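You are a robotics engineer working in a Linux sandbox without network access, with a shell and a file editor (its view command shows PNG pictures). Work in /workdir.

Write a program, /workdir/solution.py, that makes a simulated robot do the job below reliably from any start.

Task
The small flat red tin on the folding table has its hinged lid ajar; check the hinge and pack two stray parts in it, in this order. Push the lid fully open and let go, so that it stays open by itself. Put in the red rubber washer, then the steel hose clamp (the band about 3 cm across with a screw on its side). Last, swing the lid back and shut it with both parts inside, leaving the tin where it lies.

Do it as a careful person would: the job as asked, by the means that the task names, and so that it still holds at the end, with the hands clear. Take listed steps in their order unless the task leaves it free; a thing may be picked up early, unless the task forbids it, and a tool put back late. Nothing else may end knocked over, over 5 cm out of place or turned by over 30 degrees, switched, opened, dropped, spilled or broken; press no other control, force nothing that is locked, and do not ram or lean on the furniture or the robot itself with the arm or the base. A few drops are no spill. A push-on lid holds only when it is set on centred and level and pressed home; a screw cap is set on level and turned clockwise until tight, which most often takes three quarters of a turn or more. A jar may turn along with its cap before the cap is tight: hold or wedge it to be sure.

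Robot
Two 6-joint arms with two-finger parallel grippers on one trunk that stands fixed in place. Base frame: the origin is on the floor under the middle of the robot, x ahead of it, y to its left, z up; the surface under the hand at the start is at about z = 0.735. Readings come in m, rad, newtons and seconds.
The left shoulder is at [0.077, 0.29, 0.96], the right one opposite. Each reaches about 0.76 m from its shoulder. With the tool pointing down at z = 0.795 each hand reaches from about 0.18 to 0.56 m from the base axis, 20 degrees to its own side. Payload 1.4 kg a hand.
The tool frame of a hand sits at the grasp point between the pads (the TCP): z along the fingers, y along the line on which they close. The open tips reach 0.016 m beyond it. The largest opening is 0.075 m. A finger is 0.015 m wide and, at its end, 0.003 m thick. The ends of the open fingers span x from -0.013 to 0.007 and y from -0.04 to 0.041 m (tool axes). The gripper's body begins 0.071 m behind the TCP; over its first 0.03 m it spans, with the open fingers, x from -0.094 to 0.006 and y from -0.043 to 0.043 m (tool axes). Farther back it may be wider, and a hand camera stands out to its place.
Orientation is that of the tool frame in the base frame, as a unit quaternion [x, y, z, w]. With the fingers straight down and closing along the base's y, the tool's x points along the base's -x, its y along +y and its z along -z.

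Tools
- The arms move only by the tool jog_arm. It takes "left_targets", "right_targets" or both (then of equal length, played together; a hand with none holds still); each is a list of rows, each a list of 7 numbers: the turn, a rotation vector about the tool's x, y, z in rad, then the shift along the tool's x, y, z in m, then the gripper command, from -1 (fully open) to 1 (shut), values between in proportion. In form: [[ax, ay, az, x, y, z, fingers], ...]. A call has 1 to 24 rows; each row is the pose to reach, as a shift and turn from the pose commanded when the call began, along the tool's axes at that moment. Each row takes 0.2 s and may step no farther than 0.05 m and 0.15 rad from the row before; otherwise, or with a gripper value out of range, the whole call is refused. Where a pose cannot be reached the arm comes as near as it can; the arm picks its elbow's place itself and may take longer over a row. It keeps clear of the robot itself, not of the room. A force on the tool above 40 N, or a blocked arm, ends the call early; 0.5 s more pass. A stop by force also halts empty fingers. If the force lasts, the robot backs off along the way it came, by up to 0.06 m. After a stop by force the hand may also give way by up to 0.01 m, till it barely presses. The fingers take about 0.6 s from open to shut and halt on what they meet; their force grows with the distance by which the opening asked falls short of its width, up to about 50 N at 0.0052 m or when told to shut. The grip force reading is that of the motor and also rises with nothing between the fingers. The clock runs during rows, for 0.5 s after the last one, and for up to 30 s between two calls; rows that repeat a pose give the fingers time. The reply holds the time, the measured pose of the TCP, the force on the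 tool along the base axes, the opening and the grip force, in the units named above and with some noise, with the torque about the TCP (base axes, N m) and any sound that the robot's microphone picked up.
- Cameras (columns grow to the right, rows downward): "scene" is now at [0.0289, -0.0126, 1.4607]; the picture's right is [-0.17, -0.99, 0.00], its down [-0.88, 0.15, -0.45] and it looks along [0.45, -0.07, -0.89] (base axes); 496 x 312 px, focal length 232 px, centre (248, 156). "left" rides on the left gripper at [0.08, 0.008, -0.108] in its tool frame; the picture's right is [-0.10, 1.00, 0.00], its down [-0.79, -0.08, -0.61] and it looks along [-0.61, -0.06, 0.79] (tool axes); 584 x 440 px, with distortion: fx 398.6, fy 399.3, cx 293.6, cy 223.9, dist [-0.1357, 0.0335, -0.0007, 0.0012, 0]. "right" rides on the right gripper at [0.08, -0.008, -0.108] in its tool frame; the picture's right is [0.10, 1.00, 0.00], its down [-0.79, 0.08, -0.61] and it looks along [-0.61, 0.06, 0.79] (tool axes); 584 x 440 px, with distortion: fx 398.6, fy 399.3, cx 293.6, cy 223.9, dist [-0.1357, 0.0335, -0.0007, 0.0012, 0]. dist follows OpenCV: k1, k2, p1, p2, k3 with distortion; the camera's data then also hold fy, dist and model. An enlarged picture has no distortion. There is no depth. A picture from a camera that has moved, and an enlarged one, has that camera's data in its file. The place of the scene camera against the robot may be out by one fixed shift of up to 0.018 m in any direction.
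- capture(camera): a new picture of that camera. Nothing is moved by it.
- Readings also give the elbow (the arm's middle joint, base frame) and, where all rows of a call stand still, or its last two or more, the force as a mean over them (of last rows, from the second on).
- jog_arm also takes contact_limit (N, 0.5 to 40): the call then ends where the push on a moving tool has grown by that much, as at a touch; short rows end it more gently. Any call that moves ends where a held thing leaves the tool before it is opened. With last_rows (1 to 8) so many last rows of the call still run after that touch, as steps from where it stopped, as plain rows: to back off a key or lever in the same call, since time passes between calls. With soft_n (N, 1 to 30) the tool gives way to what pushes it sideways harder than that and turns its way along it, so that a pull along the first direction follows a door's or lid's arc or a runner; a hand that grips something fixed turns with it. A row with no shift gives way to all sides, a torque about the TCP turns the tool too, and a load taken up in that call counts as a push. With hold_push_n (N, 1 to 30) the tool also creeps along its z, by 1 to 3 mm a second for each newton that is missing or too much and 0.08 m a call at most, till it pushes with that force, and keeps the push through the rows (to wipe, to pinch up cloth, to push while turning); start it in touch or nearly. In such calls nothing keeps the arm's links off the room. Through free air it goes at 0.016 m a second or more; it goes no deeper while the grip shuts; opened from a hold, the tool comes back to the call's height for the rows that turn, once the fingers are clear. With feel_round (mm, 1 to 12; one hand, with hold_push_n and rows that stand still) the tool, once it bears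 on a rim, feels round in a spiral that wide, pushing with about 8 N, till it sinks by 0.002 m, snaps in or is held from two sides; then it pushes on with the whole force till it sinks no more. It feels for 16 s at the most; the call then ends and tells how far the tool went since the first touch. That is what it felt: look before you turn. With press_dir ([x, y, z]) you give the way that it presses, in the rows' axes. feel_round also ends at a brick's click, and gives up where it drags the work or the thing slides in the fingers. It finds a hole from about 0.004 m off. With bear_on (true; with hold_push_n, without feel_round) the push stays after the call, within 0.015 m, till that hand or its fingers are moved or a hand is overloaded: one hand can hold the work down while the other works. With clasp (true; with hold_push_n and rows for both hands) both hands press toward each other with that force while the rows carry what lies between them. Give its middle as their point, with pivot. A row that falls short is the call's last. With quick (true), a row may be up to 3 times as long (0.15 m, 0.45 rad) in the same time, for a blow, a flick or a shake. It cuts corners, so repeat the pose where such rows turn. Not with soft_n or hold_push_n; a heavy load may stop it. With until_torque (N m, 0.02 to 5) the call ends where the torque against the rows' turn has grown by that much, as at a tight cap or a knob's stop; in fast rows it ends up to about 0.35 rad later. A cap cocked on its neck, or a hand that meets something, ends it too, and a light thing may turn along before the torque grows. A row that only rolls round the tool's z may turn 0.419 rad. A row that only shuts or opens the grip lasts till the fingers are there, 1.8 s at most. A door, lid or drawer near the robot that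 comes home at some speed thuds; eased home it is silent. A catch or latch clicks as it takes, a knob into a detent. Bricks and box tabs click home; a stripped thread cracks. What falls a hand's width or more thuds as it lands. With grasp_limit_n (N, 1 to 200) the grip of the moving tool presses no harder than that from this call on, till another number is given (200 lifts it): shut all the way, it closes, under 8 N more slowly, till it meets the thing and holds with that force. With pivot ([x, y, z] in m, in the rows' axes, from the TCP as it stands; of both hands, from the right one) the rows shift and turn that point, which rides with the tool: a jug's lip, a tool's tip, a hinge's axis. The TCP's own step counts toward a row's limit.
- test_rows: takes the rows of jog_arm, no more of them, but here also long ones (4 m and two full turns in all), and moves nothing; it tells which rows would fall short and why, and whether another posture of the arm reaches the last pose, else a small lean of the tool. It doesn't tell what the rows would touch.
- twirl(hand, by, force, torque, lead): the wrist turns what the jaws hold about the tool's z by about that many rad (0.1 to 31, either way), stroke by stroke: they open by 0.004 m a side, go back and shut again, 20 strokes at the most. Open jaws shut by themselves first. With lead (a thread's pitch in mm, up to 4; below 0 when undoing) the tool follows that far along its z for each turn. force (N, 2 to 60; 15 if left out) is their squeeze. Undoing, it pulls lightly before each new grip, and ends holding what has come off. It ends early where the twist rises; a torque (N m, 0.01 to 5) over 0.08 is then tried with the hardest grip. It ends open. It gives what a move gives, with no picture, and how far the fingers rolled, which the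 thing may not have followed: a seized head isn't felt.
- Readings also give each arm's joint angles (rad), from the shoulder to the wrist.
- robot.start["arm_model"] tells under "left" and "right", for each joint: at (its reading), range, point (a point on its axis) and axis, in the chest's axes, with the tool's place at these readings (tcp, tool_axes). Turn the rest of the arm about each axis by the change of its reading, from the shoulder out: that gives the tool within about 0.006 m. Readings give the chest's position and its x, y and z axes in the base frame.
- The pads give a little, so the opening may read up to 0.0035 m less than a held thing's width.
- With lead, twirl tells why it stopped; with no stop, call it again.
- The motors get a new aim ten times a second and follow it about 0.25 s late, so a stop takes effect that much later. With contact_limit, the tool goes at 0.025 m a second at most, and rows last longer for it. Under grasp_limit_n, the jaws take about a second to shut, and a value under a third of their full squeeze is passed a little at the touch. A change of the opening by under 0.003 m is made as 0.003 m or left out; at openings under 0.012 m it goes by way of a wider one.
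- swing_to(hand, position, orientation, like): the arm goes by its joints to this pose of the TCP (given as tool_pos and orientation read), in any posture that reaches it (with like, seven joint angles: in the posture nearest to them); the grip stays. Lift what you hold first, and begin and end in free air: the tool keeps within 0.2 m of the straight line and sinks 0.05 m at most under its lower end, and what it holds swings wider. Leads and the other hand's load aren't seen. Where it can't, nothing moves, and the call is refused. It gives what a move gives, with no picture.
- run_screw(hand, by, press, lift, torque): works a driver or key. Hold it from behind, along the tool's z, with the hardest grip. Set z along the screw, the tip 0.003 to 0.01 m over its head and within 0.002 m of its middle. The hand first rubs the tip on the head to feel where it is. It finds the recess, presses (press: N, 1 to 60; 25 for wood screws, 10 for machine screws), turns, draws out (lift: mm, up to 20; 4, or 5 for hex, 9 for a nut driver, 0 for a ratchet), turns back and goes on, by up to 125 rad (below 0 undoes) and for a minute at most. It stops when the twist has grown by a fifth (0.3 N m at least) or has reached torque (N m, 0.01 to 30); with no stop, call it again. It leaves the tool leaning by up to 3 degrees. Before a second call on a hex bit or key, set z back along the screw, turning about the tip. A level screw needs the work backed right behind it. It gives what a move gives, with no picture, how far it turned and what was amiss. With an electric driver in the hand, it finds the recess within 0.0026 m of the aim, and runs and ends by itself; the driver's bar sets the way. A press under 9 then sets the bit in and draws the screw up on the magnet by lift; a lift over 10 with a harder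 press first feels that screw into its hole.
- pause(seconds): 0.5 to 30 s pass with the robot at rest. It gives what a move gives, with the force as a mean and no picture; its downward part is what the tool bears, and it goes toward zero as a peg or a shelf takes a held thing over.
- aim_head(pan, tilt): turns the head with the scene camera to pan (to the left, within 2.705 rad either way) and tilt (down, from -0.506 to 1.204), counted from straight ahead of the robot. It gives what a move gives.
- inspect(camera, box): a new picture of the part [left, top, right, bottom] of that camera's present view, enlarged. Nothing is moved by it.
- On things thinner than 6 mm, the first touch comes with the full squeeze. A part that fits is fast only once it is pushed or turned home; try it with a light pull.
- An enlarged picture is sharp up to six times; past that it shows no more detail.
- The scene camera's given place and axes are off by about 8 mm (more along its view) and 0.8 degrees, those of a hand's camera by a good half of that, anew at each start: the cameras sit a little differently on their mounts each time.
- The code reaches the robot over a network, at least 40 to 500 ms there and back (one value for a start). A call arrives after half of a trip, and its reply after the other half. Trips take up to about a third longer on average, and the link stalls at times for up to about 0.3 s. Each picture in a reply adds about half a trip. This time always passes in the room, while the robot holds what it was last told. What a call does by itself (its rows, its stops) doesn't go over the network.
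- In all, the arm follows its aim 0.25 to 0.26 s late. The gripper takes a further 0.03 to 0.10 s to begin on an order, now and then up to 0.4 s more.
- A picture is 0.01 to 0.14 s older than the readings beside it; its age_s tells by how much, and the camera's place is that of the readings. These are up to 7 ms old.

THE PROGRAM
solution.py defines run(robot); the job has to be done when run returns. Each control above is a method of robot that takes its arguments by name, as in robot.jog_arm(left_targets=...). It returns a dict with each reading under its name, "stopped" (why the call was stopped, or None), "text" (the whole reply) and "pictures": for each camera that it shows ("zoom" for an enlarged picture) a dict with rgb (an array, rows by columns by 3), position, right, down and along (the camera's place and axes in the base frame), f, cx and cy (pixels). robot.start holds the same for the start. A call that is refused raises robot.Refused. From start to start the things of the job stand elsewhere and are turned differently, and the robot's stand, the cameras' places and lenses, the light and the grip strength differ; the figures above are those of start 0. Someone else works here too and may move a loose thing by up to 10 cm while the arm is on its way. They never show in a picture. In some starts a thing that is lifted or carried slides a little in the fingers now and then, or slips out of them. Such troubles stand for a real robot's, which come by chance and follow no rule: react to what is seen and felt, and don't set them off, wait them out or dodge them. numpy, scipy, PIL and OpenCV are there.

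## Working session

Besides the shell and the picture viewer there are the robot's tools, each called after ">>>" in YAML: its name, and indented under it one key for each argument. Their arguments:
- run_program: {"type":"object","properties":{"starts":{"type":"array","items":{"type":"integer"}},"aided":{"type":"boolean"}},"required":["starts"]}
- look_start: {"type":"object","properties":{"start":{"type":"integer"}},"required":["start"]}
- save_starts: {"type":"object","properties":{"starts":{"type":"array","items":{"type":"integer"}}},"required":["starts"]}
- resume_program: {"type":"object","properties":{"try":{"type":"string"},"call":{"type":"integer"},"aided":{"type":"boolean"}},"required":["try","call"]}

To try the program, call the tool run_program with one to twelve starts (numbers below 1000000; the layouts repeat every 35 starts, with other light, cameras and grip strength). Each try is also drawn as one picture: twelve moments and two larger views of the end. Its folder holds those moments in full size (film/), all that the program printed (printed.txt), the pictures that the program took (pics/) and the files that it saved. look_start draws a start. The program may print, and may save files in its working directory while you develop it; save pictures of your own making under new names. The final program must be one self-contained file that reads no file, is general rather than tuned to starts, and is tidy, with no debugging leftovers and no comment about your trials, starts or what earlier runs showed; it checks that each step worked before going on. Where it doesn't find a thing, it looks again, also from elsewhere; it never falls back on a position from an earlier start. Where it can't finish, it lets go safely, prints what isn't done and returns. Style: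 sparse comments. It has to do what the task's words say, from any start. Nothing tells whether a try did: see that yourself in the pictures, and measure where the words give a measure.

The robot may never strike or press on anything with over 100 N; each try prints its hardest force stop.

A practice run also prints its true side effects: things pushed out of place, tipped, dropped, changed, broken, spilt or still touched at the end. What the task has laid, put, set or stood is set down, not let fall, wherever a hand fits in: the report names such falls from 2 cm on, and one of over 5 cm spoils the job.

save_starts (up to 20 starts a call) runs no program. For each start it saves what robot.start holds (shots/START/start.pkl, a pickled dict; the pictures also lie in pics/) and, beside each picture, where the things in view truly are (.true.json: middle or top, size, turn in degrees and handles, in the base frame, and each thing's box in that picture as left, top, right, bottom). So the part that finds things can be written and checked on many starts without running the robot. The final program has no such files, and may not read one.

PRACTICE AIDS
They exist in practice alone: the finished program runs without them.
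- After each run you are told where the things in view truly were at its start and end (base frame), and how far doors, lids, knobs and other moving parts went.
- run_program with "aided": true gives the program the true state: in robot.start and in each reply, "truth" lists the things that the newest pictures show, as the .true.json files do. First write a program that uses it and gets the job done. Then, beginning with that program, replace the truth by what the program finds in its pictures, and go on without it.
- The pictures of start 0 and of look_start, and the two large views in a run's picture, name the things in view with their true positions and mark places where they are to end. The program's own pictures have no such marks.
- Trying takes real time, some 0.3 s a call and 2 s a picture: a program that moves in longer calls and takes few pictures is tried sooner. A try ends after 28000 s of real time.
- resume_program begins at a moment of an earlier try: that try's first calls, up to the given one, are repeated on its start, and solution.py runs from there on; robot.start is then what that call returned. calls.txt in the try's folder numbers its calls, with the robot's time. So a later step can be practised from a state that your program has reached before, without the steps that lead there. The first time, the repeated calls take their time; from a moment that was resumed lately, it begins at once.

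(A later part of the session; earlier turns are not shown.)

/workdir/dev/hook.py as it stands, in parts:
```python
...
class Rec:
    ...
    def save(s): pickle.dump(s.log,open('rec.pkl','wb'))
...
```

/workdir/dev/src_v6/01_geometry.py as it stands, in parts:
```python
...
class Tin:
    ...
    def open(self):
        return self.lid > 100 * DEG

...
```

>>> run_program:
  starts: [1043,1012,1013,1014,1015,1016,1017,1018,1019,1020,1021,1022]

```text
start 1043: the program ran to its end; ended at 415 s after 182 calls; force stops 0; side effects: none; picture: runs/042_start1043/film.png
truly, at the start (base frame, m): red tin lid middle [0.374, 0.038, 0.781], turned to 44.7 degrees (shut 0.0, open 130.0); new washer middle [0.471, 0.085, 0.738], turned -65.0 degrees; hose clamp tin middle [0.362, 0.038, 0.744], turned -90.0 degrees; hose clamp middle [0.327, 0.145, 0.739], turned 91.0 degrees; rubber eraser block middle [0.415, -0.166, 0.747], turned -10.0 degrees; rubber stopper middle [0.413, -0.199, 0.746], turned 0.0 degrees; square key middle [0.436, -0.184, 0.742], turned -101.0 degrees; dark nut middle [0.448, -0.183, 0.741], turned 0.0 degrees; steel coupler middle [0.452, -0.202, 0.744], turned 0.0 degrees; brass slug middle [0.464, -0.185, 0.741], turned 0.0 degrees; carpenter pencil middle [0.479, -0.175, 0.741], turned -18.0 degrees; rubber washer middle [0.48, -0.2, 0.74], turned 0.0 degrees; large socket middle [0.499, -0.201, 0.748], turned 0.0 degrees; yellow pencil middle [0.562, -0.141, 0.744], turned -177.0 degrees; green cap middle [0.424, -0.319, 0.744], turned 0.0 degrees; pocket screwdriver middle [0.483, -0.307, 0.744], turned -4.0 degrees
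truly, at the end (base frame, m): red tin lid middle [0.362, 0.037, 0.755], turned to -0.0 degrees (shut 0.0, open 130.0); new washer middle [0.352, 0.06, 0.742], turned -58.0 degrees; hose clamp tin middle [0.362, 0.037, 0.744], turned -90.0 degrees; hose clamp middle [0.362, 0.013, 0.743], turned 42.0 degrees; left tool box latch middle [0.357, -0.485, 0.924], turned to 84.0 degrees (shut 0.0, open 100.0); parts dish middle [0.472, -0.465, 0.83], turned 1.0 degrees; green cap middle [0.424, -0.319, 0.744], turned 0.0 degrees; cotter pin middle [0.489, -0.48, 0.822], turned 13.0 degrees; pocket screwdriver middle [0.483, -0.307, 0.744], turned -4.0 degrees; bagged brass nuts middle [0.478, -0.522, 0.825], turned 1.0 degrees; rubber stopper middle [0.413, -0.199, 0.746], turned 0.0 degrees; steel ferrule middle [0.495, -0.296, 0.742], turned 0.0 degrees; steel spacer middle [0.497, -0.325, 0.741], turned 0.0 degrees; rubber eraser block middle [0.415, -0.166, 0.747], turned -10.0 degrees; steel coupler middle [0.452, -0.202, 0.744], turned 0.0 degrees; square key middle [0.436, -0.184, 0.742], turned -101.0 degrees
truly, parts that move: red tin lid turns from 0 (shut) to 130 (open) degrees: 44.7 at the start, -0 to 130 on the way, -0 at the end; left tool box latch turns from 0 (shut) to 100 (open) degrees: 84 at the start, 84 to 84 on the way, 84 at the end; large roller wheel turns from 0 (shut) to 360 (open) degrees: 0.7 at the start, 0.7 to 0.7 on the way, 0.7 at the end
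Done: both parts are in the tin and its lid is shut.

start 1012: the program ran to its end; ended at 337 s after 168 calls; force stops 0; side effects: none; picture: runs/042_start1012/film.png
truly, at the start (base frame, m): red tin lid middle [0.449, -0.017, 0.781], turned to 44.7 degrees (shut 0.0, open 130.0); new washer middle [0.423, 0.178, 0.738], turned -42.0 degrees; hose clamp tin middle [0.448, -0.005, 0.744], turned -176.0 degrees; hose clamp middle [0.419, 0.073, 0.739], turned -12.0 degrees; flapper chain middle [0.515, 0.138, 0.738], turned -90.0 degrees; rubber eraser block middle [0.415, -0.116, 0.747], turned -10.0 degrees; rubber stopper middle [0.413, -0.149, 0.746], turned 0.0 degrees; square key middle [0.436, -0.134, 0.742], turned -101.0 degrees; toilet flapper middle [0.588, 0.14, 0.754], turned -23.0 degrees; dark nut middle [0.448, -0.133, 0.741], turned 0.0 degrees; steel coupler middle [0.452, -0.152, 0.744], turned 0.0 degrees; brass slug middle [0.464, -0.135, 0.741], turned 0.0 degrees; flux brush middle [0.477, -0.095, 0.741], turned 3.0 degrees; bagged supply tube middle [0.596, 0.309, 0.745], turned -2.0 degrees; carpenter pencil middle [0.479, -0.125, 0.741], turned -18.0 degrees; rubber washer middle [0.48, -0.15, 0.74], turned 0.0 degrees
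truly, at the end (base frame, m): red tin lid middle [0.448, -0.006, 0.755], turned to -0.0 degrees (shut 0.0, open 130.0); new washer middle [0.425, -0.003, 0.742], turned -63.0 degrees; hose clamp tin middle [0.448, -0.006, 0.744], turned -176.0 degrees; hose clamp middle [0.473, -0.009, 0.743], turned -42.0 degrees; left tool box latch middle [0.357, -0.435, 0.924], turned to 84.0 degrees (shut 0.0, open 100.0); parts dish middle [0.472, -0.415, 0.83], turned 1.0 degrees; cotter pin middle [0.489, -0.43, 0.822], turned 13.0 degrees; bagged brass nuts middle [0.478, -0.472, 0.825], turned 1.0 degrees; green cap middle [0.423, -0.268, 0.744], turned 0.0 degrees; bagged slip washers middle [0.472, -0.531, 0.826], turned 6.0 degrees; pocket screwdriver middle [0.482, -0.256, 0.744], turned -4.0 degrees; fittings box middle [0.47, -0.5, 0.775], turned 0.0 degrees; steel spacer middle [0.497, -0.275, 0.741], turned 0.0 degrees; rivet sachet middle [0.587, -0.425, 0.845], turned -98.0 degrees; putty tub lid middle [0.588, -0.421, 0.841], turned 0.0 degrees; rubber stopper middle [0.413, -0.148, 0.746], turned 0.0 degrees
truly, parts that move: red tin lid turns from 0 (shut) to 130 (open) degrees: 44.7 at the start, -0 to 130 on the way, -0 at the end; left tool box latch turns from 0 (shut) to 100 (open) degrees: 84 at the start, 84 to 84 on the way, 84 at the end; large roller wheel turns from 0 (shut) to 360 (open) degrees: 0.7 at the start, 0.7 to 0.7 on the way, 0.7 at the end
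Done: both parts are in the tin and its lid is shut.

start 1013: the program ran to its end; ended at 368 s after 185 calls; force stops 0; side effects: none; picture: runs/042_start1013/film.png
truly, at the start (base frame, m): red tin lid middle [0.426, -0.073, 0.781], turned to 45.0 degrees (shut 0.0, open 130.0); new washer middle [0.361, 0.123, 0.738], turned -16.0 degrees; hose clamp tin middle [0.425, -0.084, 0.744], turned -5.0 degrees; hose clamp middle [0.332, 0.012, 0.739], turned 171.0 degrees; rubber eraser block middle [0.415, -0.166, 0.747], turned -10.0 degrees; rubber stopper middle [0.413, -0.199, 0.746], turned 0.0 degrees; flapper chain middle [0.515, 0.088, 0.738], turned -90.0 degrees; square key middle [0.436, -0.184, 0.742], turned -101.0 degrees; dark nut middle [0.448, -0.183, 0.741], turned 0.0 degrees; steel coupler middle [0.452, -0.202, 0.744], turned 0.0 degrees; brass slug middle [0.464, -0.185, 0.741], turned 0.0 degrees; carpenter pencil middle [0.479, -0.175, 0.741], turned -18.0 degrees; green cap middle [0.424, -0.319, 0.744], turned 0.0 degrees; flux brush middle [0.477, -0.145, 0.741], turned 3.0 degrees; rubber washer middle [0.48, -0.2, 0.74], turned 0.0 degrees; large socket middle [0.499, -0.201, 0.748], turned 0.0 degrees
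truly, at the end (base frame, m): red tin lid middle [0.428, -0.082, 0.755], turned to -0.0 degrees (shut 0.0, open 130.0); hose clamp tin middle [0.428, -0.082, 0.744], turned -5.0 degrees; left tool box latch middle [0.357, -0.485, 0.924], turned to 84.0 degrees (shut 0.0, open 100.0); parts dish middle [0.472, -0.465, 0.83], turned 1.0 degrees; green cap middle [0.424, -0.319, 0.744], turned 0.0 degrees; cotter pin middle [0.489, -0.48, 0.822], turned 13.0 degrees; bagged brass nuts middle [0.478, -0.522, 0.825], turned 1.0 degrees; pocket screwdriver middle [0.483, -0.307, 0.744], turned -4.0 degrees; rubber stopper middle [0.413, -0.199, 0.746], turned 0.0 degrees; steel spacer middle [0.497, -0.325, 0.741], turned 0.0 degrees; steel ferrule middle [0.495, -0.296, 0.742], turned 0.0 degrees; steel coupler middle [0.452, -0.202, 0.744], turned 0.0 degrees; rubber eraser block middle [0.415, -0.166, 0.747], turned -10.0 degrees; square key middle [0.436, -0.184, 0.742], turned -101.0 degrees; dark nut middle [0.448, -0.183, 0.741], turned 0.0 degrees; bagged slip washers middle [0.472, -0.581, 0.826], turned 6.0 degrees
truly, parts that move: red tin lid turns from 0 (shut) to 130 (open) degrees: 45 at the start, -0 to 130 on the way, -0 at the end; large roller wheel turns from 0 (shut) to 360 (open) degrees: 0.7 at the start, 0.7 to 0.7 on the way, 0.7 at the end; left tool box latch turns from 0 (shut) to 100 (open) degrees: 84 at the start, 84 to 84 on the way, 84 at the end
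Backing off: the washer is not where it was
Done: both parts are in the tin and its lid is shut.

start 1014: the program ran to its end; ended at 370 s after 175 calls; force stops 0; side effects: none; picture: runs/042_start1014/film.png
truly, at the start (base frame, m): red tin lid middle [0.443, -0.002, 0.781], turned to 44.7 degrees (shut 0.0, open 130.0); new washer middle [0.44, 0.236, 0.738], turned 68.0 degrees; hose clamp tin middle [0.438, 0.009, 0.744], turned -156.0 degrees; hose clamp middle [0.329, 0.059, 0.739], turned -1.0 degrees; rubber eraser block middle [0.415, -0.116, 0.747], turned -10.0 degrees; rubber stopper middle [0.413, -0.149, 0.746], turned 0.0 degrees; square key middle [0.436, -0.134, 0.742], turned -101.0 degrees; dark nut middle [0.448, -0.133, 0.741], turned 0.0 degrees; steel coupler middle [0.452, -0.152, 0.744], turned 0.0 degrees; brass slug middle [0.464, -0.135, 0.741], turned 0.0 degrees; flux brush middle [0.477, -0.095, 0.741], turned 3.0 degrees; carpenter pencil middle [0.479, -0.125, 0.741], turned -18.0 degrees; rubber washer middle [0.48, -0.15, 0.74], turned 0.0 degrees; large socket middle [0.499, -0.151, 0.748], turned 0.0 degrees; flapper chain middle [0.515, 0.138, 0.738], turned -90.0 degrees; green cap middle [0.424, -0.269, 0.744], turned 0.0 degrees
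truly, at the end (base frame, m): red tin lid middle [0.439, 0.009, 0.755], turned to -0.0 degrees (shut 0.0, open 130.0); new washer middle [0.456, 0.026, 0.742], turned 36.0 degrees; hose clamp tin middle [0.439, 0.009, 0.744], turned -156.0 degrees; hose clamp middle [0.417, 0.004, 0.743], turned -49.0 degrees; left tool box latch middle [0.357, -0.435, 0.924], turned to 84.0 degrees (shut 0.0, open 100.0); parts dish middle [0.472, -0.415, 0.83], turned 1.0 degrees; bagged brass nuts middle [0.478, -0.472, 0.825], turned 1.0 degrees; green cap middle [0.424, -0.269, 0.744], turned 0.0 degrees; bagged slip washers middle [0.472, -0.531, 0.826], turned 6.0 degrees; pocket screwdriver middle [0.483, -0.257, 0.744], turned -4.0 degrees; fittings box middle [0.47, -0.5, 0.775], turned 0.0 degrees; rivet sachet middle [0.587, -0.425, 0.845], turned -98.0 degrees; steel spacer middle [0.497, -0.275, 0.741], turned 0.0 degrees; putty tub lid middle [0.588, -0.421, 0.841], turned 0.0 degrees; steel ferrule middle [0.495, -0.246, 0.742], turned 0.0 degrees; rubber stopper middle [0.413, -0.149, 0.746], turned 0.0 degrees
truly, parts that move: red tin lid turns from 0 (shut) to 130 (open) degrees: 44.7 at the start, -0 to 130 on the way, -0 at the end; left tool box latch turns from 0 (shut) to 100 (open) degrees: 84 at the start, 84 to 84 on the way, 84 at the end; large roller wheel turns from 0 (shut) to 360 (open) degrees: 0.7 at the start, 0.7 to 0.7 on the way, 0.7 at the end
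Done: both parts are in the tin and its lid is shut.

start 1015: the program ran to its end; ended at 356 s after 185 calls; force stops 0; side effects: none; picture: runs/042_start1015/film.png
truly, at the start (base frame, m): red tin lid middle [0.51, -0.001, 0.781], turned to 44.7 degrees (shut 0.0, open 130.0); new washer middle [0.517, 0.119, 0.738], turned -90.0 degrees; hose clamp tin middle [0.509, -0.013, 0.744], turned -4.0 degrees; hose clamp middle [0.456, 0.061, 0.739], turned 143.0 degrees; rubber stopper middle [0.463, -0.149, 0.746], turned 0.0 degrees; rubber eraser block middle [0.465, -0.116, 0.747], turned -10.0 degrees; square key middle [0.486, -0.134, 0.742], turned -101.0 degrees; steel coupler middle [0.502, -0.152, 0.744], turned 0.0 degrees; dark nut middle [0.498, -0.133, 0.741], turned 0.0 degrees; green cap middle [0.474, -0.269, 0.744], turned 0.0 degrees; brass slug middle [0.514, -0.135, 0.741], turned 0.0 degrees; rubber washer middle [0.53, -0.15, 0.74], turned 0.0 degrees; pocket screwdriver middle [0.533, -0.257, 0.744], turned -4.0 degrees; left tool box latch middle [0.407, -0.435, 0.924], turned to 84.0 degrees (shut 0.0, open 100.0); carpenter pencil middle [0.529, -0.125, 0.741], turned -18.0 degrees; large socket middle [0.549, -0.151, 0.748], turned 0.0 degrees
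truly, at the end (base frame, m): red tin lid middle [0.509, -0.013, 0.755], turned to -0.0 degrees (shut 0.0, open 130.0); new washer middle [0.482, -0.012, 0.742], turned -100.0 degrees; hose clamp tin middle [0.509, -0.013, 0.744], turned -4.0 degrees; hose clamp middle [0.532, -0.019, 0.743], turned 105.0 degrees; left tool box latch middle [0.407, -0.435, 0.924], turned to 84.0 degrees (shut 0.0, open 100.0); parts dish middle [0.522, -0.415, 0.83], turned 1.0 degrees; bagged brass nuts middle [0.528, -0.472, 0.825], turned 1.0 degrees; green cap middle [0.474, -0.269, 0.744], turned 0.0 degrees; bagged slip washers middle [0.522, -0.531, 0.826], turned 6.0 degrees; pocket screwdriver middle [0.533, -0.257, 0.744], turned -4.0 degrees; fittings box middle [0.52, -0.5, 0.775], turned 0.0 degrees; rubber stopper middle [0.463, -0.149, 0.746], turned 0.0 degrees; steel spacer middle [0.547, -0.275, 0.741], turned 0.0 degrees; steel ferrule middle [0.545, -0.246, 0.742], turned 0.0 degrees; rubber eraser block middle [0.465, -0.116, 0.747], turned -10.0 degrees; steel coupler middle [0.502, -0.152, 0.744], turned 0.0 degrees
truly, parts that move: red tin lid turns from 0 (shut) to 130 (open) degrees: 44.7 at the start, -0 to 130 on the way, -0 at the end; left tool box latch turns from 0 (shut) to 100 (open) degrees: 84 at the start, 84 to 84 on the way, 84 at the end; large roller wheel turns from 0 (shut) to 360 (open) degrees: 0.7 at the start, 0.7 to 0.7 on the way, 0.7 at the end
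Backing off: the hose clamp is not where it was
Done: both parts are in the tin and its lid is shut.

start 1016: the program ran to its end; ended at 336 s after 166 calls; force stops 0; side effects: none; picture: runs/042_start1016/film.png
truly, at the start (base frame, m): red tin lid middle [0.354, 0.059, 0.781], turned to 44.7 degrees (shut 0.0, open 130.0); new washer middle [0.337, 0.216, 0.738], turned 34.0 degrees; hose clamp tin middle [0.355, 0.047, 0.744], turned 6.0 degrees; hose clamp middle [0.385, 0.238, 0.739], turned 29.0 degrees; flapper chain middle [0.465, 0.138, 0.738], turned -90.0 degrees; rubber eraser block middle [0.365, -0.116, 0.747], turned -10.0 degrees; rubber stopper middle [0.363, -0.149, 0.746], turned 0.0 degrees; toilet flapper middle [0.538, 0.14, 0.754], turned -23.0 degrees; bagged supply tube middle [0.546, 0.309, 0.745], turned -2.0 degrees; square key middle [0.386, -0.134, 0.742], turned -101.0 degrees; dark nut middle [0.398, -0.133, 0.741], turned 0.0 degrees; flux brush middle [0.427, -0.095, 0.741], turned 3.0 degrees; steel coupler middle [0.402, -0.152, 0.744], turned 0.0 degrees; brass slug middle [0.414, -0.135, 0.741], turned 0.0 degrees; carpenter pencil middle [0.429, -0.125, 0.741], turned -18.0 degrees; rubber washer middle [0.43, -0.15, 0.74], turned 0.0 degrees
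truly, at the end (base frame, m): red tin lid middle [0.355, 0.05, 0.755], turned to -0.0 degrees (shut 0.0, open 130.0); hose clamp tin middle [0.355, 0.05, 0.744], turned 6.0 degrees; left tool box latch middle [0.307, -0.435, 0.924], turned to 84.0 degrees (shut 0.0, open 100.0); screw packet middle [0.419, -0.404, 0.825], turned 4.0 degrees; parts dish middle [0.422, -0.415, 0.83], turned 1.0 degrees; cotter pin middle [0.439, -0.43, 0.822], turned 13.0 degrees; bagged brass nuts middle [0.428, -0.472, 0.825], turned 1.0 degrees; torch tip box middle [0.423, -0.407, 0.778], turned 0.0 degrees; green cap middle [0.374, -0.269, 0.744], turned 0.0 degrees; bagged slip washers middle [0.422, -0.531, 0.826], turned 6.0 degrees; rivet sachet middle [0.537, -0.425, 0.845], turned -98.0 degrees; putty tub lid middle [0.538, -0.421, 0.841], turned 0.0 degrees; pocket screwdriver middle [0.433, -0.257, 0.744], turned -4.0 degrees; sealant can cap middle [0.53, -0.527, 0.908], turned 0.0 degrees; fittings box middle [0.42, -0.5, 0.775], turned 0.0 degrees; steel spacer middle [0.447, -0.275, 0.741], turned 0.0 degrees
truly, parts that move: red tin lid turns from 0 (shut) to 130 (open) degrees: 44.7 at the start, -0 to 130 on the way, -0 at the end; large roller wheel turns from 0 (shut) to 360 (open) degrees: 0.7 at the start, 0.7 to 0.7 on the way, 0.7 at the end; left tool box latch turns from 0 (shut) to 100 (open) degrees: 84 at the start, 84 to 84 on the way, 84 at the end
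Done: both parts are in the tin and its lid is shut.

start 1017: the program ran to its end; ended at 371 s after 181 calls; force stops 0; side effects: none; picture: runs/042_start1017/film.png
truly, at the start (base frame, m): red tin lid middle [0.426, -0.123, 0.781], turned to 45.0 degrees (shut 0.0, open 130.0); new washer middle [0.371, -0.042, 0.738], turned -16.0 degrees; hose clamp tin middle [0.425, -0.134, 0.744], turned -5.0 degrees; hose clamp middle [0.481, 0.033, 0.739], turned 89.0 degrees; rubber stopper middle [0.413, -0.249, 0.746], turned 0.0 degrees; rubber eraser block middle [0.415, -0.216, 0.747], turned -10.0 degrees; square key middle [0.436, -0.234, 0.742], turned -101.0 degrees; steel coupler middle [0.452, -0.252, 0.744], turned 0.0 degrees; dark nut middle [0.448, -0.233, 0.741], turned 0.0 degrees; green cap middle [0.424, -0.369, 0.744], turned 0.0 degrees; brass slug middle [0.464, -0.235, 0.741], turned 0.0 degrees; rubber washer middle [0.48, -0.25, 0.74], turned 0.0 degrees; carpenter pencil middle [0.479, -0.225, 0.741], turned -18.0 degrees; pocket screwdriver middle [0.483, -0.357, 0.744], turned -4.0 degrees; flux brush middle [0.477, -0.195, 0.741], turned 3.0 degrees; large socket middle [0.499, -0.251, 0.748], turned 0.0 degrees
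truly, at the end (base frame, m): red tin lid middle [0.426, -0.134, 0.755], turned to -0.0 degrees (shut 0.0, open 130.0); hose clamp tin middle [0.426, -0.134, 0.744], turned -5.0 degrees; left tool box latch middle [0.357, -0.535, 0.924], turned to 84.0 degrees (shut 0.0, open 100.0); green cap middle [0.424, -0.369, 0.744], turned 0.0 degrees; rubber stopper middle [0.413, -0.249, 0.746], turned 0.0 degrees; parts dish middle [0.472, -0.515, 0.83], turned 1.0 degrees; rubber eraser block middle [0.415, -0.216, 0.747], turned -10.0 degrees; pocket screwdriver middle [0.483, -0.357, 0.744], turned -4.0 degrees; steel coupler middle [0.452, -0.252, 0.744], turned 0.0 degrees; square key middle [0.436, -0.234, 0.742], turned -101.0 degrees; dark nut middle [0.448, -0.233, 0.741], turned 0.0 degrees; brass slug middle [0.464, -0.235, 0.741], turned 0.0 degrees; steel ferrule middle [0.495, -0.346, 0.742], turned 0.0 degrees; rubber washer middle [0.48, -0.25, 0.74], turned 0.0 degrees; steel spacer middle [0.497, -0.375, 0.741], turned 0.0 degrees; large socket middle [0.499, -0.251, 0.748], turned 0.0 degrees
truly, parts that move: red tin lid turns from 0 (shut) to 130 (open) degrees: 45 at the start, -0 to 130 on the way, -0 at the end; left tool box latch turns from 0 (shut) to 100 (open) degrees: 84 at the start, 84 to 84 on the way, 84 at the end; large roller wheel turns from 0 (shut) to 360 (open) degrees: 0.7 at the start, 0.7 to 0.7 on the way, 0.7 at the end
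Backing off: the washer is not where it was
Done: both parts are in the tin and its lid is shut.

start 1018: the program ran to its end; ended at 419 s after 202 calls; force stops 0; side effects: none; picture: runs/042_start1018/film.png
truly, at the start (base frame, m): red tin lid middle [0.376, -0.073, 0.781], turned to 45.0 degrees (shut 0.0, open 130.0); new washer middle [0.367, 0.145, 0.738], turned -85.0 degrees; hose clamp tin middle [0.375, -0.084, 0.744], turned -5.0 degrees; hose clamp middle [0.356, -0.006, 0.739], turned 167.0 degrees; flapper chain middle [0.465, 0.088, 0.738], turned -90.0 degrees; rubber eraser block middle [0.365, -0.166, 0.747], turned -10.0 degrees; rubber stopper middle [0.363, -0.199, 0.746], turned 0.0 degrees; square key middle [0.386, -0.184, 0.742], turned -101.0 degrees; toilet flapper middle [0.538, 0.09, 0.754], turned -23.0 degrees; steel coupler middle [0.402, -0.202, 0.744], turned 0.0 degrees; dark nut middle [0.398, -0.183, 0.741], turned 0.0 degrees; brass slug middle [0.414, -0.185, 0.741], turned 0.0 degrees; carpenter pencil middle [0.429, -0.175, 0.741], turned -18.0 degrees; flux brush middle [0.427, -0.145, 0.741], turned 3.0 degrees; rubber washer middle [0.43, -0.2, 0.74], turned 0.0 degrees; large roller wheel middle [0.553, 0.044, 0.747], turned to 0.7 degrees (shut 0.0, open 360.0)
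truly, at the end (base frame, m): red tin lid middle [0.377, -0.083, 0.755], turned to -0.0 degrees (shut 0.0, open 130.0); hose clamp tin middle [0.377, -0.083, 0.744], turned -4.0 degrees; left tool box latch middle [0.307, -0.485, 0.924], turned to 84.0 degrees (shut 0.0, open 100.0); screw packet middle [0.419, -0.454, 0.825], turned 4.0 degrees; parts dish middle [0.422, -0.465, 0.83], turned 1.0 degrees; cotter pin middle [0.439, -0.48, 0.822], turned 13.0 degrees; green cap middle [0.374, -0.319, 0.744], turned 0.0 degrees; bagged brass nuts middle [0.428, -0.522, 0.825], turned 1.0 degrees; pocket screwdriver middle [0.433, -0.307, 0.744], turned -4.0 degrees; rubber stopper middle [0.363, -0.199, 0.746], turned 0.0 degrees; steel spacer middle [0.447, -0.325, 0.741], turned 0.0 degrees; steel ferrule middle [0.445, -0.296, 0.742], turned 0.0 degrees; rivet sachet middle [0.537, -0.475, 0.845], turned -98.0 degrees; steel coupler middle [0.402, -0.202, 0.744], turned 0.0 degrees; putty tub lid middle [0.538, -0.471, 0.841], turned 0.0 degrees; rubber eraser block middle [0.365, -0.166, 0.747], turned -10.0 degrees
truly, parts that move: red tin lid turns from 0 (shut) to 130 (open) degrees: 45 at the start, -0 to 130 on the way, -0 at the end; large roller wheel turns from 0 (shut) to 360 (open) degrees: 0.7 at the start, 0.7 to 0.7 on the way, 0.7 at the end; left tool box latch turns from 0 (shut) to 100 (open) degrees: 84 at the start, 84 to 84 on the way, 84 at the end
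Done: both parts are in the tin and its lid is shut.

start 1019: the program ran to its end; ended at 355 s after 161 calls; force stops 0; side effects: none; picture: runs/042_start1019/film.png
truly, at the start (base frame, m): red tin lid middle [0.371, -0.038, 0.781], turned to 44.7 degrees (shut 0.0, open 130.0); new washer middle [0.279, 0.127, 0.738], turned 88.0 degrees; hose clamp tin middle [0.363, -0.03, 0.744], turned -136.0 degrees; hose clamp middle [0.31, 0.165, 0.739], turned -169.0 degrees; rubber eraser block middle [0.365, -0.166, 0.747], turned -10.0 degrees; rubber stopper middle [0.363, -0.199, 0.746], turned 0.0 degrees; square key middle [0.386, -0.184, 0.742], turned -101.0 degrees; dark nut middle [0.398, -0.183, 0.741], turned 0.0 degrees; flux brush middle [0.427, -0.145, 0.741], turned 3.0 degrees; brass slug middle [0.414, -0.185, 0.741], turned 0.0 degrees; steel coupler middle [0.402, -0.202, 0.744], turned 0.0 degrees; carpenter pencil middle [0.429, -0.175, 0.741], turned -18.0 degrees; flapper chain middle [0.465, 0.088, 0.738], turned -90.0 degrees; rubber washer middle [0.43, -0.2, 0.74], turned 0.0 degrees; large socket middle [0.449, -0.201, 0.748], turned 0.0 degrees; toilet flapper middle [0.538, 0.09, 0.754], turned -23.0 degrees
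truly, at the end (base frame, m): red tin lid middle [0.363, -0.031, 0.755], turned to -0.0 degrees (shut 0.0, open 130.0); new washer middle [0.376, -0.007, 0.742], turned 78.0 degrees; hose clamp tin middle [0.363, -0.031, 0.744], turned -136.0 degrees; hose clamp middle [0.338, -0.039, 0.743], turned 142.0 degrees; left tool box latch middle [0.307, -0.485, 0.924], turned to 84.0 degrees (shut 0.0, open 100.0); screw packet middle [0.419, -0.454, 0.825], turned 4.0 degrees; parts dish middle [0.422, -0.465, 0.83], turned 1.0 degrees; cotter pin middle [0.439, -0.48, 0.822], turned 13.0 degrees; bright nut middle [0.362, -0.339, 0.741], turned 0.0 degrees; green cap middle [0.374, -0.319, 0.744], turned 0.0 degrees; bagged brass nuts middle [0.428, -0.522, 0.825], turned 1.0 degrees; pocket screwdriver middle [0.433, -0.307, 0.744], turned -4.0 degrees; rubber stopper middle [0.363, -0.199, 0.746], turned 0.0 degrees; steel spacer middle [0.447, -0.325, 0.741], turned 0.0 degrees; steel ferrule middle [0.445, -0.296, 0.742], turned 0.0 degrees; steel coupler middle [0.402, -0.202, 0.744], turned 0.0 degrees
truly, parts that move: red tin lid turns from 0 (shut) to 130 (open) degrees: 44.7 at the start, -0 to 130 on the way, -0 at the end; large roller wheel turns from 0 (shut) to 360 (open) degrees: 0.7 at the start, 0.7 to 0.7 on the way, 0.7 at the end; left tool box latch turns from 0 (shut) to 100 (open) degrees: 84 at the start, 84 to 84 on the way, 84 at the end
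Done: both parts are in the tin and its lid is shut.

start 1020: the program ran to its end; ended at 352 s after 171 calls; force stops 0; side effects: none; picture: runs/042_start1020/film.png
truly, at the start (base frame, m): red tin lid middle [0.426, -0.123, 0.781], turned to 45.0 degrees (shut 0.0, open 130.0); new washer middle [0.408, -0.016, 0.738], turned -22.0 degrees; hose clamp tin middle [0.425, -0.134, 0.744], turned -5.0 degrees; hose clamp middle [0.37, 0.154, 0.739], turned -93.0 degrees; rubber stopper middle [0.413, -0.249, 0.746], turned 0.0 degrees; rubber eraser block middle [0.415, -0.216, 0.747], turned -10.0 degrees; square key middle [0.436, -0.234, 0.742], turned -101.0 degrees; steel coupler middle [0.452, -0.252, 0.744], turned 0.0 degrees; dark nut middle [0.448, -0.233, 0.741], turned 0.0 degrees; brass slug middle [0.464, -0.235, 0.741], turned 0.0 degrees; carpenter pencil middle [0.479, -0.225, 0.741], turned -18.0 degrees; green cap middle [0.424, -0.369, 0.744], turned 0.0 degrees; rubber washer middle [0.48, -0.25, 0.74], turned 0.0 degrees; flux brush middle [0.477, -0.195, 0.741], turned 3.0 degrees; large socket middle [0.499, -0.251, 0.748], turned 0.0 degrees; pocket screwdriver middle [0.483, -0.357, 0.744], turned -4.0 degrees
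truly, at the end (base frame, m): red tin lid middle [0.431, -0.131, 0.755], turned to -0.0 degrees (shut 0.0, open 130.0); hose clamp tin middle [0.431, -0.131, 0.744], turned -5.0 degrees; left tool box latch middle [0.357, -0.535, 0.924], turned to 84.0 degrees (shut 0.0, open 100.0); green cap middle [0.424, -0.369, 0.744], turned 0.0 degrees; rubber stopper middle [0.413, -0.249, 0.746], turned 0.0 degrees; parts dish middle [0.472, -0.515, 0.83], turned 1.0 degrees; rubber eraser block middle [0.415, -0.216, 0.747], turned -10.0 degrees; pocket screwdriver middle [0.483, -0.357, 0.744], turned -4.0 degrees; steel coupler middle [0.452, -0.252, 0.744], turned 0.0 degrees; square key middle [0.436, -0.234, 0.742], turned -101.0 degrees; dark nut middle [0.448, -0.233, 0.741], turned 0.0 degrees; brass slug middle [0.464, -0.235, 0.741], turned 0.0 degrees; steel ferrule middle [0.495, -0.346, 0.742], turned 0.0 degrees; steel spacer middle [0.497, -0.375, 0.741], turned 0.0 degrees; rubber washer middle [0.48, -0.25, 0.74], turned 0.0 degrees; large socket middle [0.499, -0.251, 0.748], turned 0.0 degrees
truly, parts that move: red tin lid turns from 0 (shut) to 130 (open) degrees: 45 at the start, -0 to 130 on the way, -0 at the end; left tool box latch turns from 0 (shut) to 100 (open) degrees: 84 at the start, 84 to 84 on the way, 84 at the end; large roller wheel turns from 0 (shut) to 360 (open) degrees: 0.7 at the start, 0.7 to 0.7 on the way, 0.7 at the end
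Done: both parts are in the tin and its lid is shut.

start 1021: the program ran to its end; ended at 340 s after 165 calls; force stops 0; side effects: none; picture: runs/042_start1021/film.png
truly, at the start (base frame, m): red tin lid middle [0.401, -0.094, 0.781], turned to 44.7 degrees (shut 0.0, open 130.0); new washer middle [0.295, -0.003, 0.738], turned 70.0 degrees; hose clamp tin middle [0.403, -0.105, 0.744], turned 9.0 degrees; hose clamp middle [0.313, 0.045, 0.739], turned -112.0 degrees; rubber eraser block middle [0.365, -0.216, 0.747], turned -10.0 degrees; rubber stopper middle [0.363, -0.249, 0.746], turned 0.0 degrees; flapper chain middle [0.465, 0.038, 0.738], turned -90.0 degrees; square key middle [0.386, -0.234, 0.742], turned -101.0 degrees; steel coupler middle [0.402, -0.252, 0.744], turned 0.0 degrees; dark nut middle [0.398, -0.233, 0.741], turned 0.0 degrees; brass slug middle [0.414, -0.235, 0.741], turned 0.0 degrees; carpenter pencil middle [0.429, -0.225, 0.741], turned -18.0 degrees; flux brush middle [0.427, -0.195, 0.741], turned 3.0 degrees; rubber washer middle [0.43, -0.25, 0.74], turned 0.0 degrees; large socket middle [0.449, -0.251, 0.748], turned 0.0 degrees; toilet flapper middle [0.538, 0.04, 0.754], turned -23.0 degrees
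truly, at the end (base frame, m): red tin lid middle [0.406, -0.105, 0.755], turned to -0.0 degrees (shut 0.0, open 130.0); hose clamp tin middle [0.406, -0.105, 0.744], turned 10.0 degrees; left tool box latch middle [0.307, -0.535, 0.924], turned to 84.0 degrees (shut 0.0, open 100.0); screw packet middle [0.419, -0.504, 0.825], turned 4.0 degrees; green cap middle [0.374, -0.369, 0.744], turned 0.0 degrees; bright nut middle [0.362, -0.389, 0.741], turned 0.0 degrees; parts dish middle [0.422, -0.515, 0.83], turned 1.0 degrees; rubber stopper middle [0.363, -0.249, 0.746], turned 0.0 degrees; pocket screwdriver middle [0.433, -0.357, 0.744], turned -4.0 degrees; rubber eraser block middle [0.365, -0.216, 0.747], turned -10.0 degrees; steel coupler middle [0.402, -0.252, 0.744], turned 0.0 degrees; square key middle [0.386, -0.234, 0.742], turned -101.0 degrees; cotter pin middle [0.439, -0.53, 0.822], turned 13.0 degrees; dark nut middle [0.398, -0.233, 0.741], turned 0.0 degrees; steel ferrule middle [0.445, -0.346, 0.742], turned 0.0 degrees; brass slug middle [0.414, -0.235, 0.741], turned 0.0 degrees
truly, parts that move: red tin lid turns from 0 (shut) to 130 (open) degrees: 44.7 at the start, -0 to 130 on the way, -0 at the end; left tool box latch turns from 0 (shut) to 100 (open) degrees: 84 at the start, 84 to 84 on the way, 84 at the end; large roller wheel turns from 0 (shut) to 360 (open) degrees: 0.7 at the start, 0.7 to 0.7 on the way, 0.7 at the end
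Done: both parts are in the tin and its lid is shut.

start 1022: the program ran to its end; ended at 326 s after 161 calls; force stops 0; side effects: none; picture: runs/042_start1022/film.png
truly, at the start (base frame, m): red tin lid middle [0.359, -0.032, 0.781], turned to 44.7 degrees (shut 0.0, open 130.0); new washer middle [0.458, 0.085, 0.738], turned 49.0 degrees; hose clamp tin middle [0.349, -0.026, 0.744], turned -119.0 degrees; hose clamp middle [0.463, 0.131, 0.739], turned -36.0 degrees; rubber eraser block middle [0.415, -0.166, 0.747], turned -10.0 degrees; rubber stopper middle [0.413, -0.199, 0.746], turned 0.0 degrees; square key middle [0.436, -0.184, 0.742], turned -101.0 degrees; dark nut middle [0.448, -0.183, 0.741], turned 0.0 degrees; steel coupler middle [0.452, -0.202, 0.744], turned 0.0 degrees; brass slug middle [0.464, -0.185, 0.741], turned 0.0 degrees; flux brush middle [0.477, -0.145, 0.741], turned 3.0 degrees; carpenter pencil middle [0.479, -0.175, 0.741], turned -18.0 degrees; rubber washer middle [0.48, -0.2, 0.74], turned 0.0 degrees; large socket middle [0.499, -0.201, 0.748], turned 0.0 degrees; green cap middle [0.424, -0.319, 0.744], turned 0.0 degrees; flapper chain middle [0.515, 0.088, 0.738], turned -90.0 degrees
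truly, at the end (base frame, m): red tin lid middle [0.349, -0.027, 0.755], turned to -0.0 degrees (shut 0.0, open 130.0); new washer middle [0.352, -0.002, 0.742], turned 62.0 degrees; hose clamp tin middle [0.349, -0.027, 0.744], turned -119.0 degrees; hose clamp middle [0.339, -0.051, 0.743], turned -39.0 degrees; left tool box latch middle [0.357, -0.484, 0.924], turned to 84.0 degrees (shut 0.0, open 100.0); parts dish middle [0.472, -0.465, 0.83], turned 1.0 degrees; green cap middle [0.424, -0.319, 0.744], turned 0.0 degrees; pocket screwdriver middle [0.483, -0.307, 0.744], turned -4.0 degrees; bagged brass nuts middle [0.478, -0.522, 0.825], turned 1.0 degrees; rubber stopper middle [0.413, -0.199, 0.746], turned 0.0 degrees; rubber eraser block middle [0.415, -0.166, 0.747], turned -10.0 degrees; steel ferrule middle [0.495, -0.296, 0.742], turned 0.0 degrees; steel coupler middle [0.452, -0.202, 0.744], turned 0.0 degrees; steel spacer middle [0.497, -0.325, 0.741], turned 0.0 degrees; square key middle [0.436, -0.184, 0.742], turned -101.0 degrees; dark nut middle [0.448, -0.183, 0.741], turned 0.0 degrees
truly, parts that move: red tin lid turns from 0 (shut) to 130 (open) degrees: 44.7 at the start, -0 to 130 on the way, -0 at the end; large roller wheel turns from 0 (shut) to 360 (open) degrees: 0.7 at the start, 0.7 to 0.7 on the way, 0.7 at the end; left tool box latch turns from 0 (shut) to 100 (open) degrees: 84 at the start, 84 to 84 on the way, 84 at the end
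Done: both parts are in the tin and its lid is shut.
```

```bash
cd /workdir; cat > dev/proof.py <<'E'
import sys,glob,os
from PIL import Image, ImageDraw
W,H=248,156
runs=sorted(glob.glob('/workdir/runs/%s_*'%sys.argv[1]))
im=Image.new('RGB',(6*W,((len(runs)+1)//2)*H))
for k,d in enumerate(runs):
    n=sorted(int(os.path.basename(f)[:3]) for f in glob.glob(d+'/pics/*_zoom.png'))
    groups=[]
    for a in n:
        if groups and a-groups[-1][-1]<=2: groups[-1].append(a)
        else: groups.append([a])
    big=[g for g in groups if len(g)>=6]
    for c,a in enumerate([big[-2][0],big[-1][0],n[-1]]):
        p=Image.open('%s/pics/%03d_zoom.png'%(d,a)).convert('RGB'); w,h=p.size
        p=p.crop((w*0.1,h*0.1,w*0.9,h*0.9)).resize((W,H),Image.LANCZOS)
        ImageDraw.Draw(p).text((3,3),'%s %d'%(d.split('start')[-1],a),fill=(0,0,255))
        im.paste(p,(((k%2)*3+c)*W,(k//2)*H))
im.save('/tmp/v.png')
E
python dev/proof.py 042
```

```text
(no output)
```

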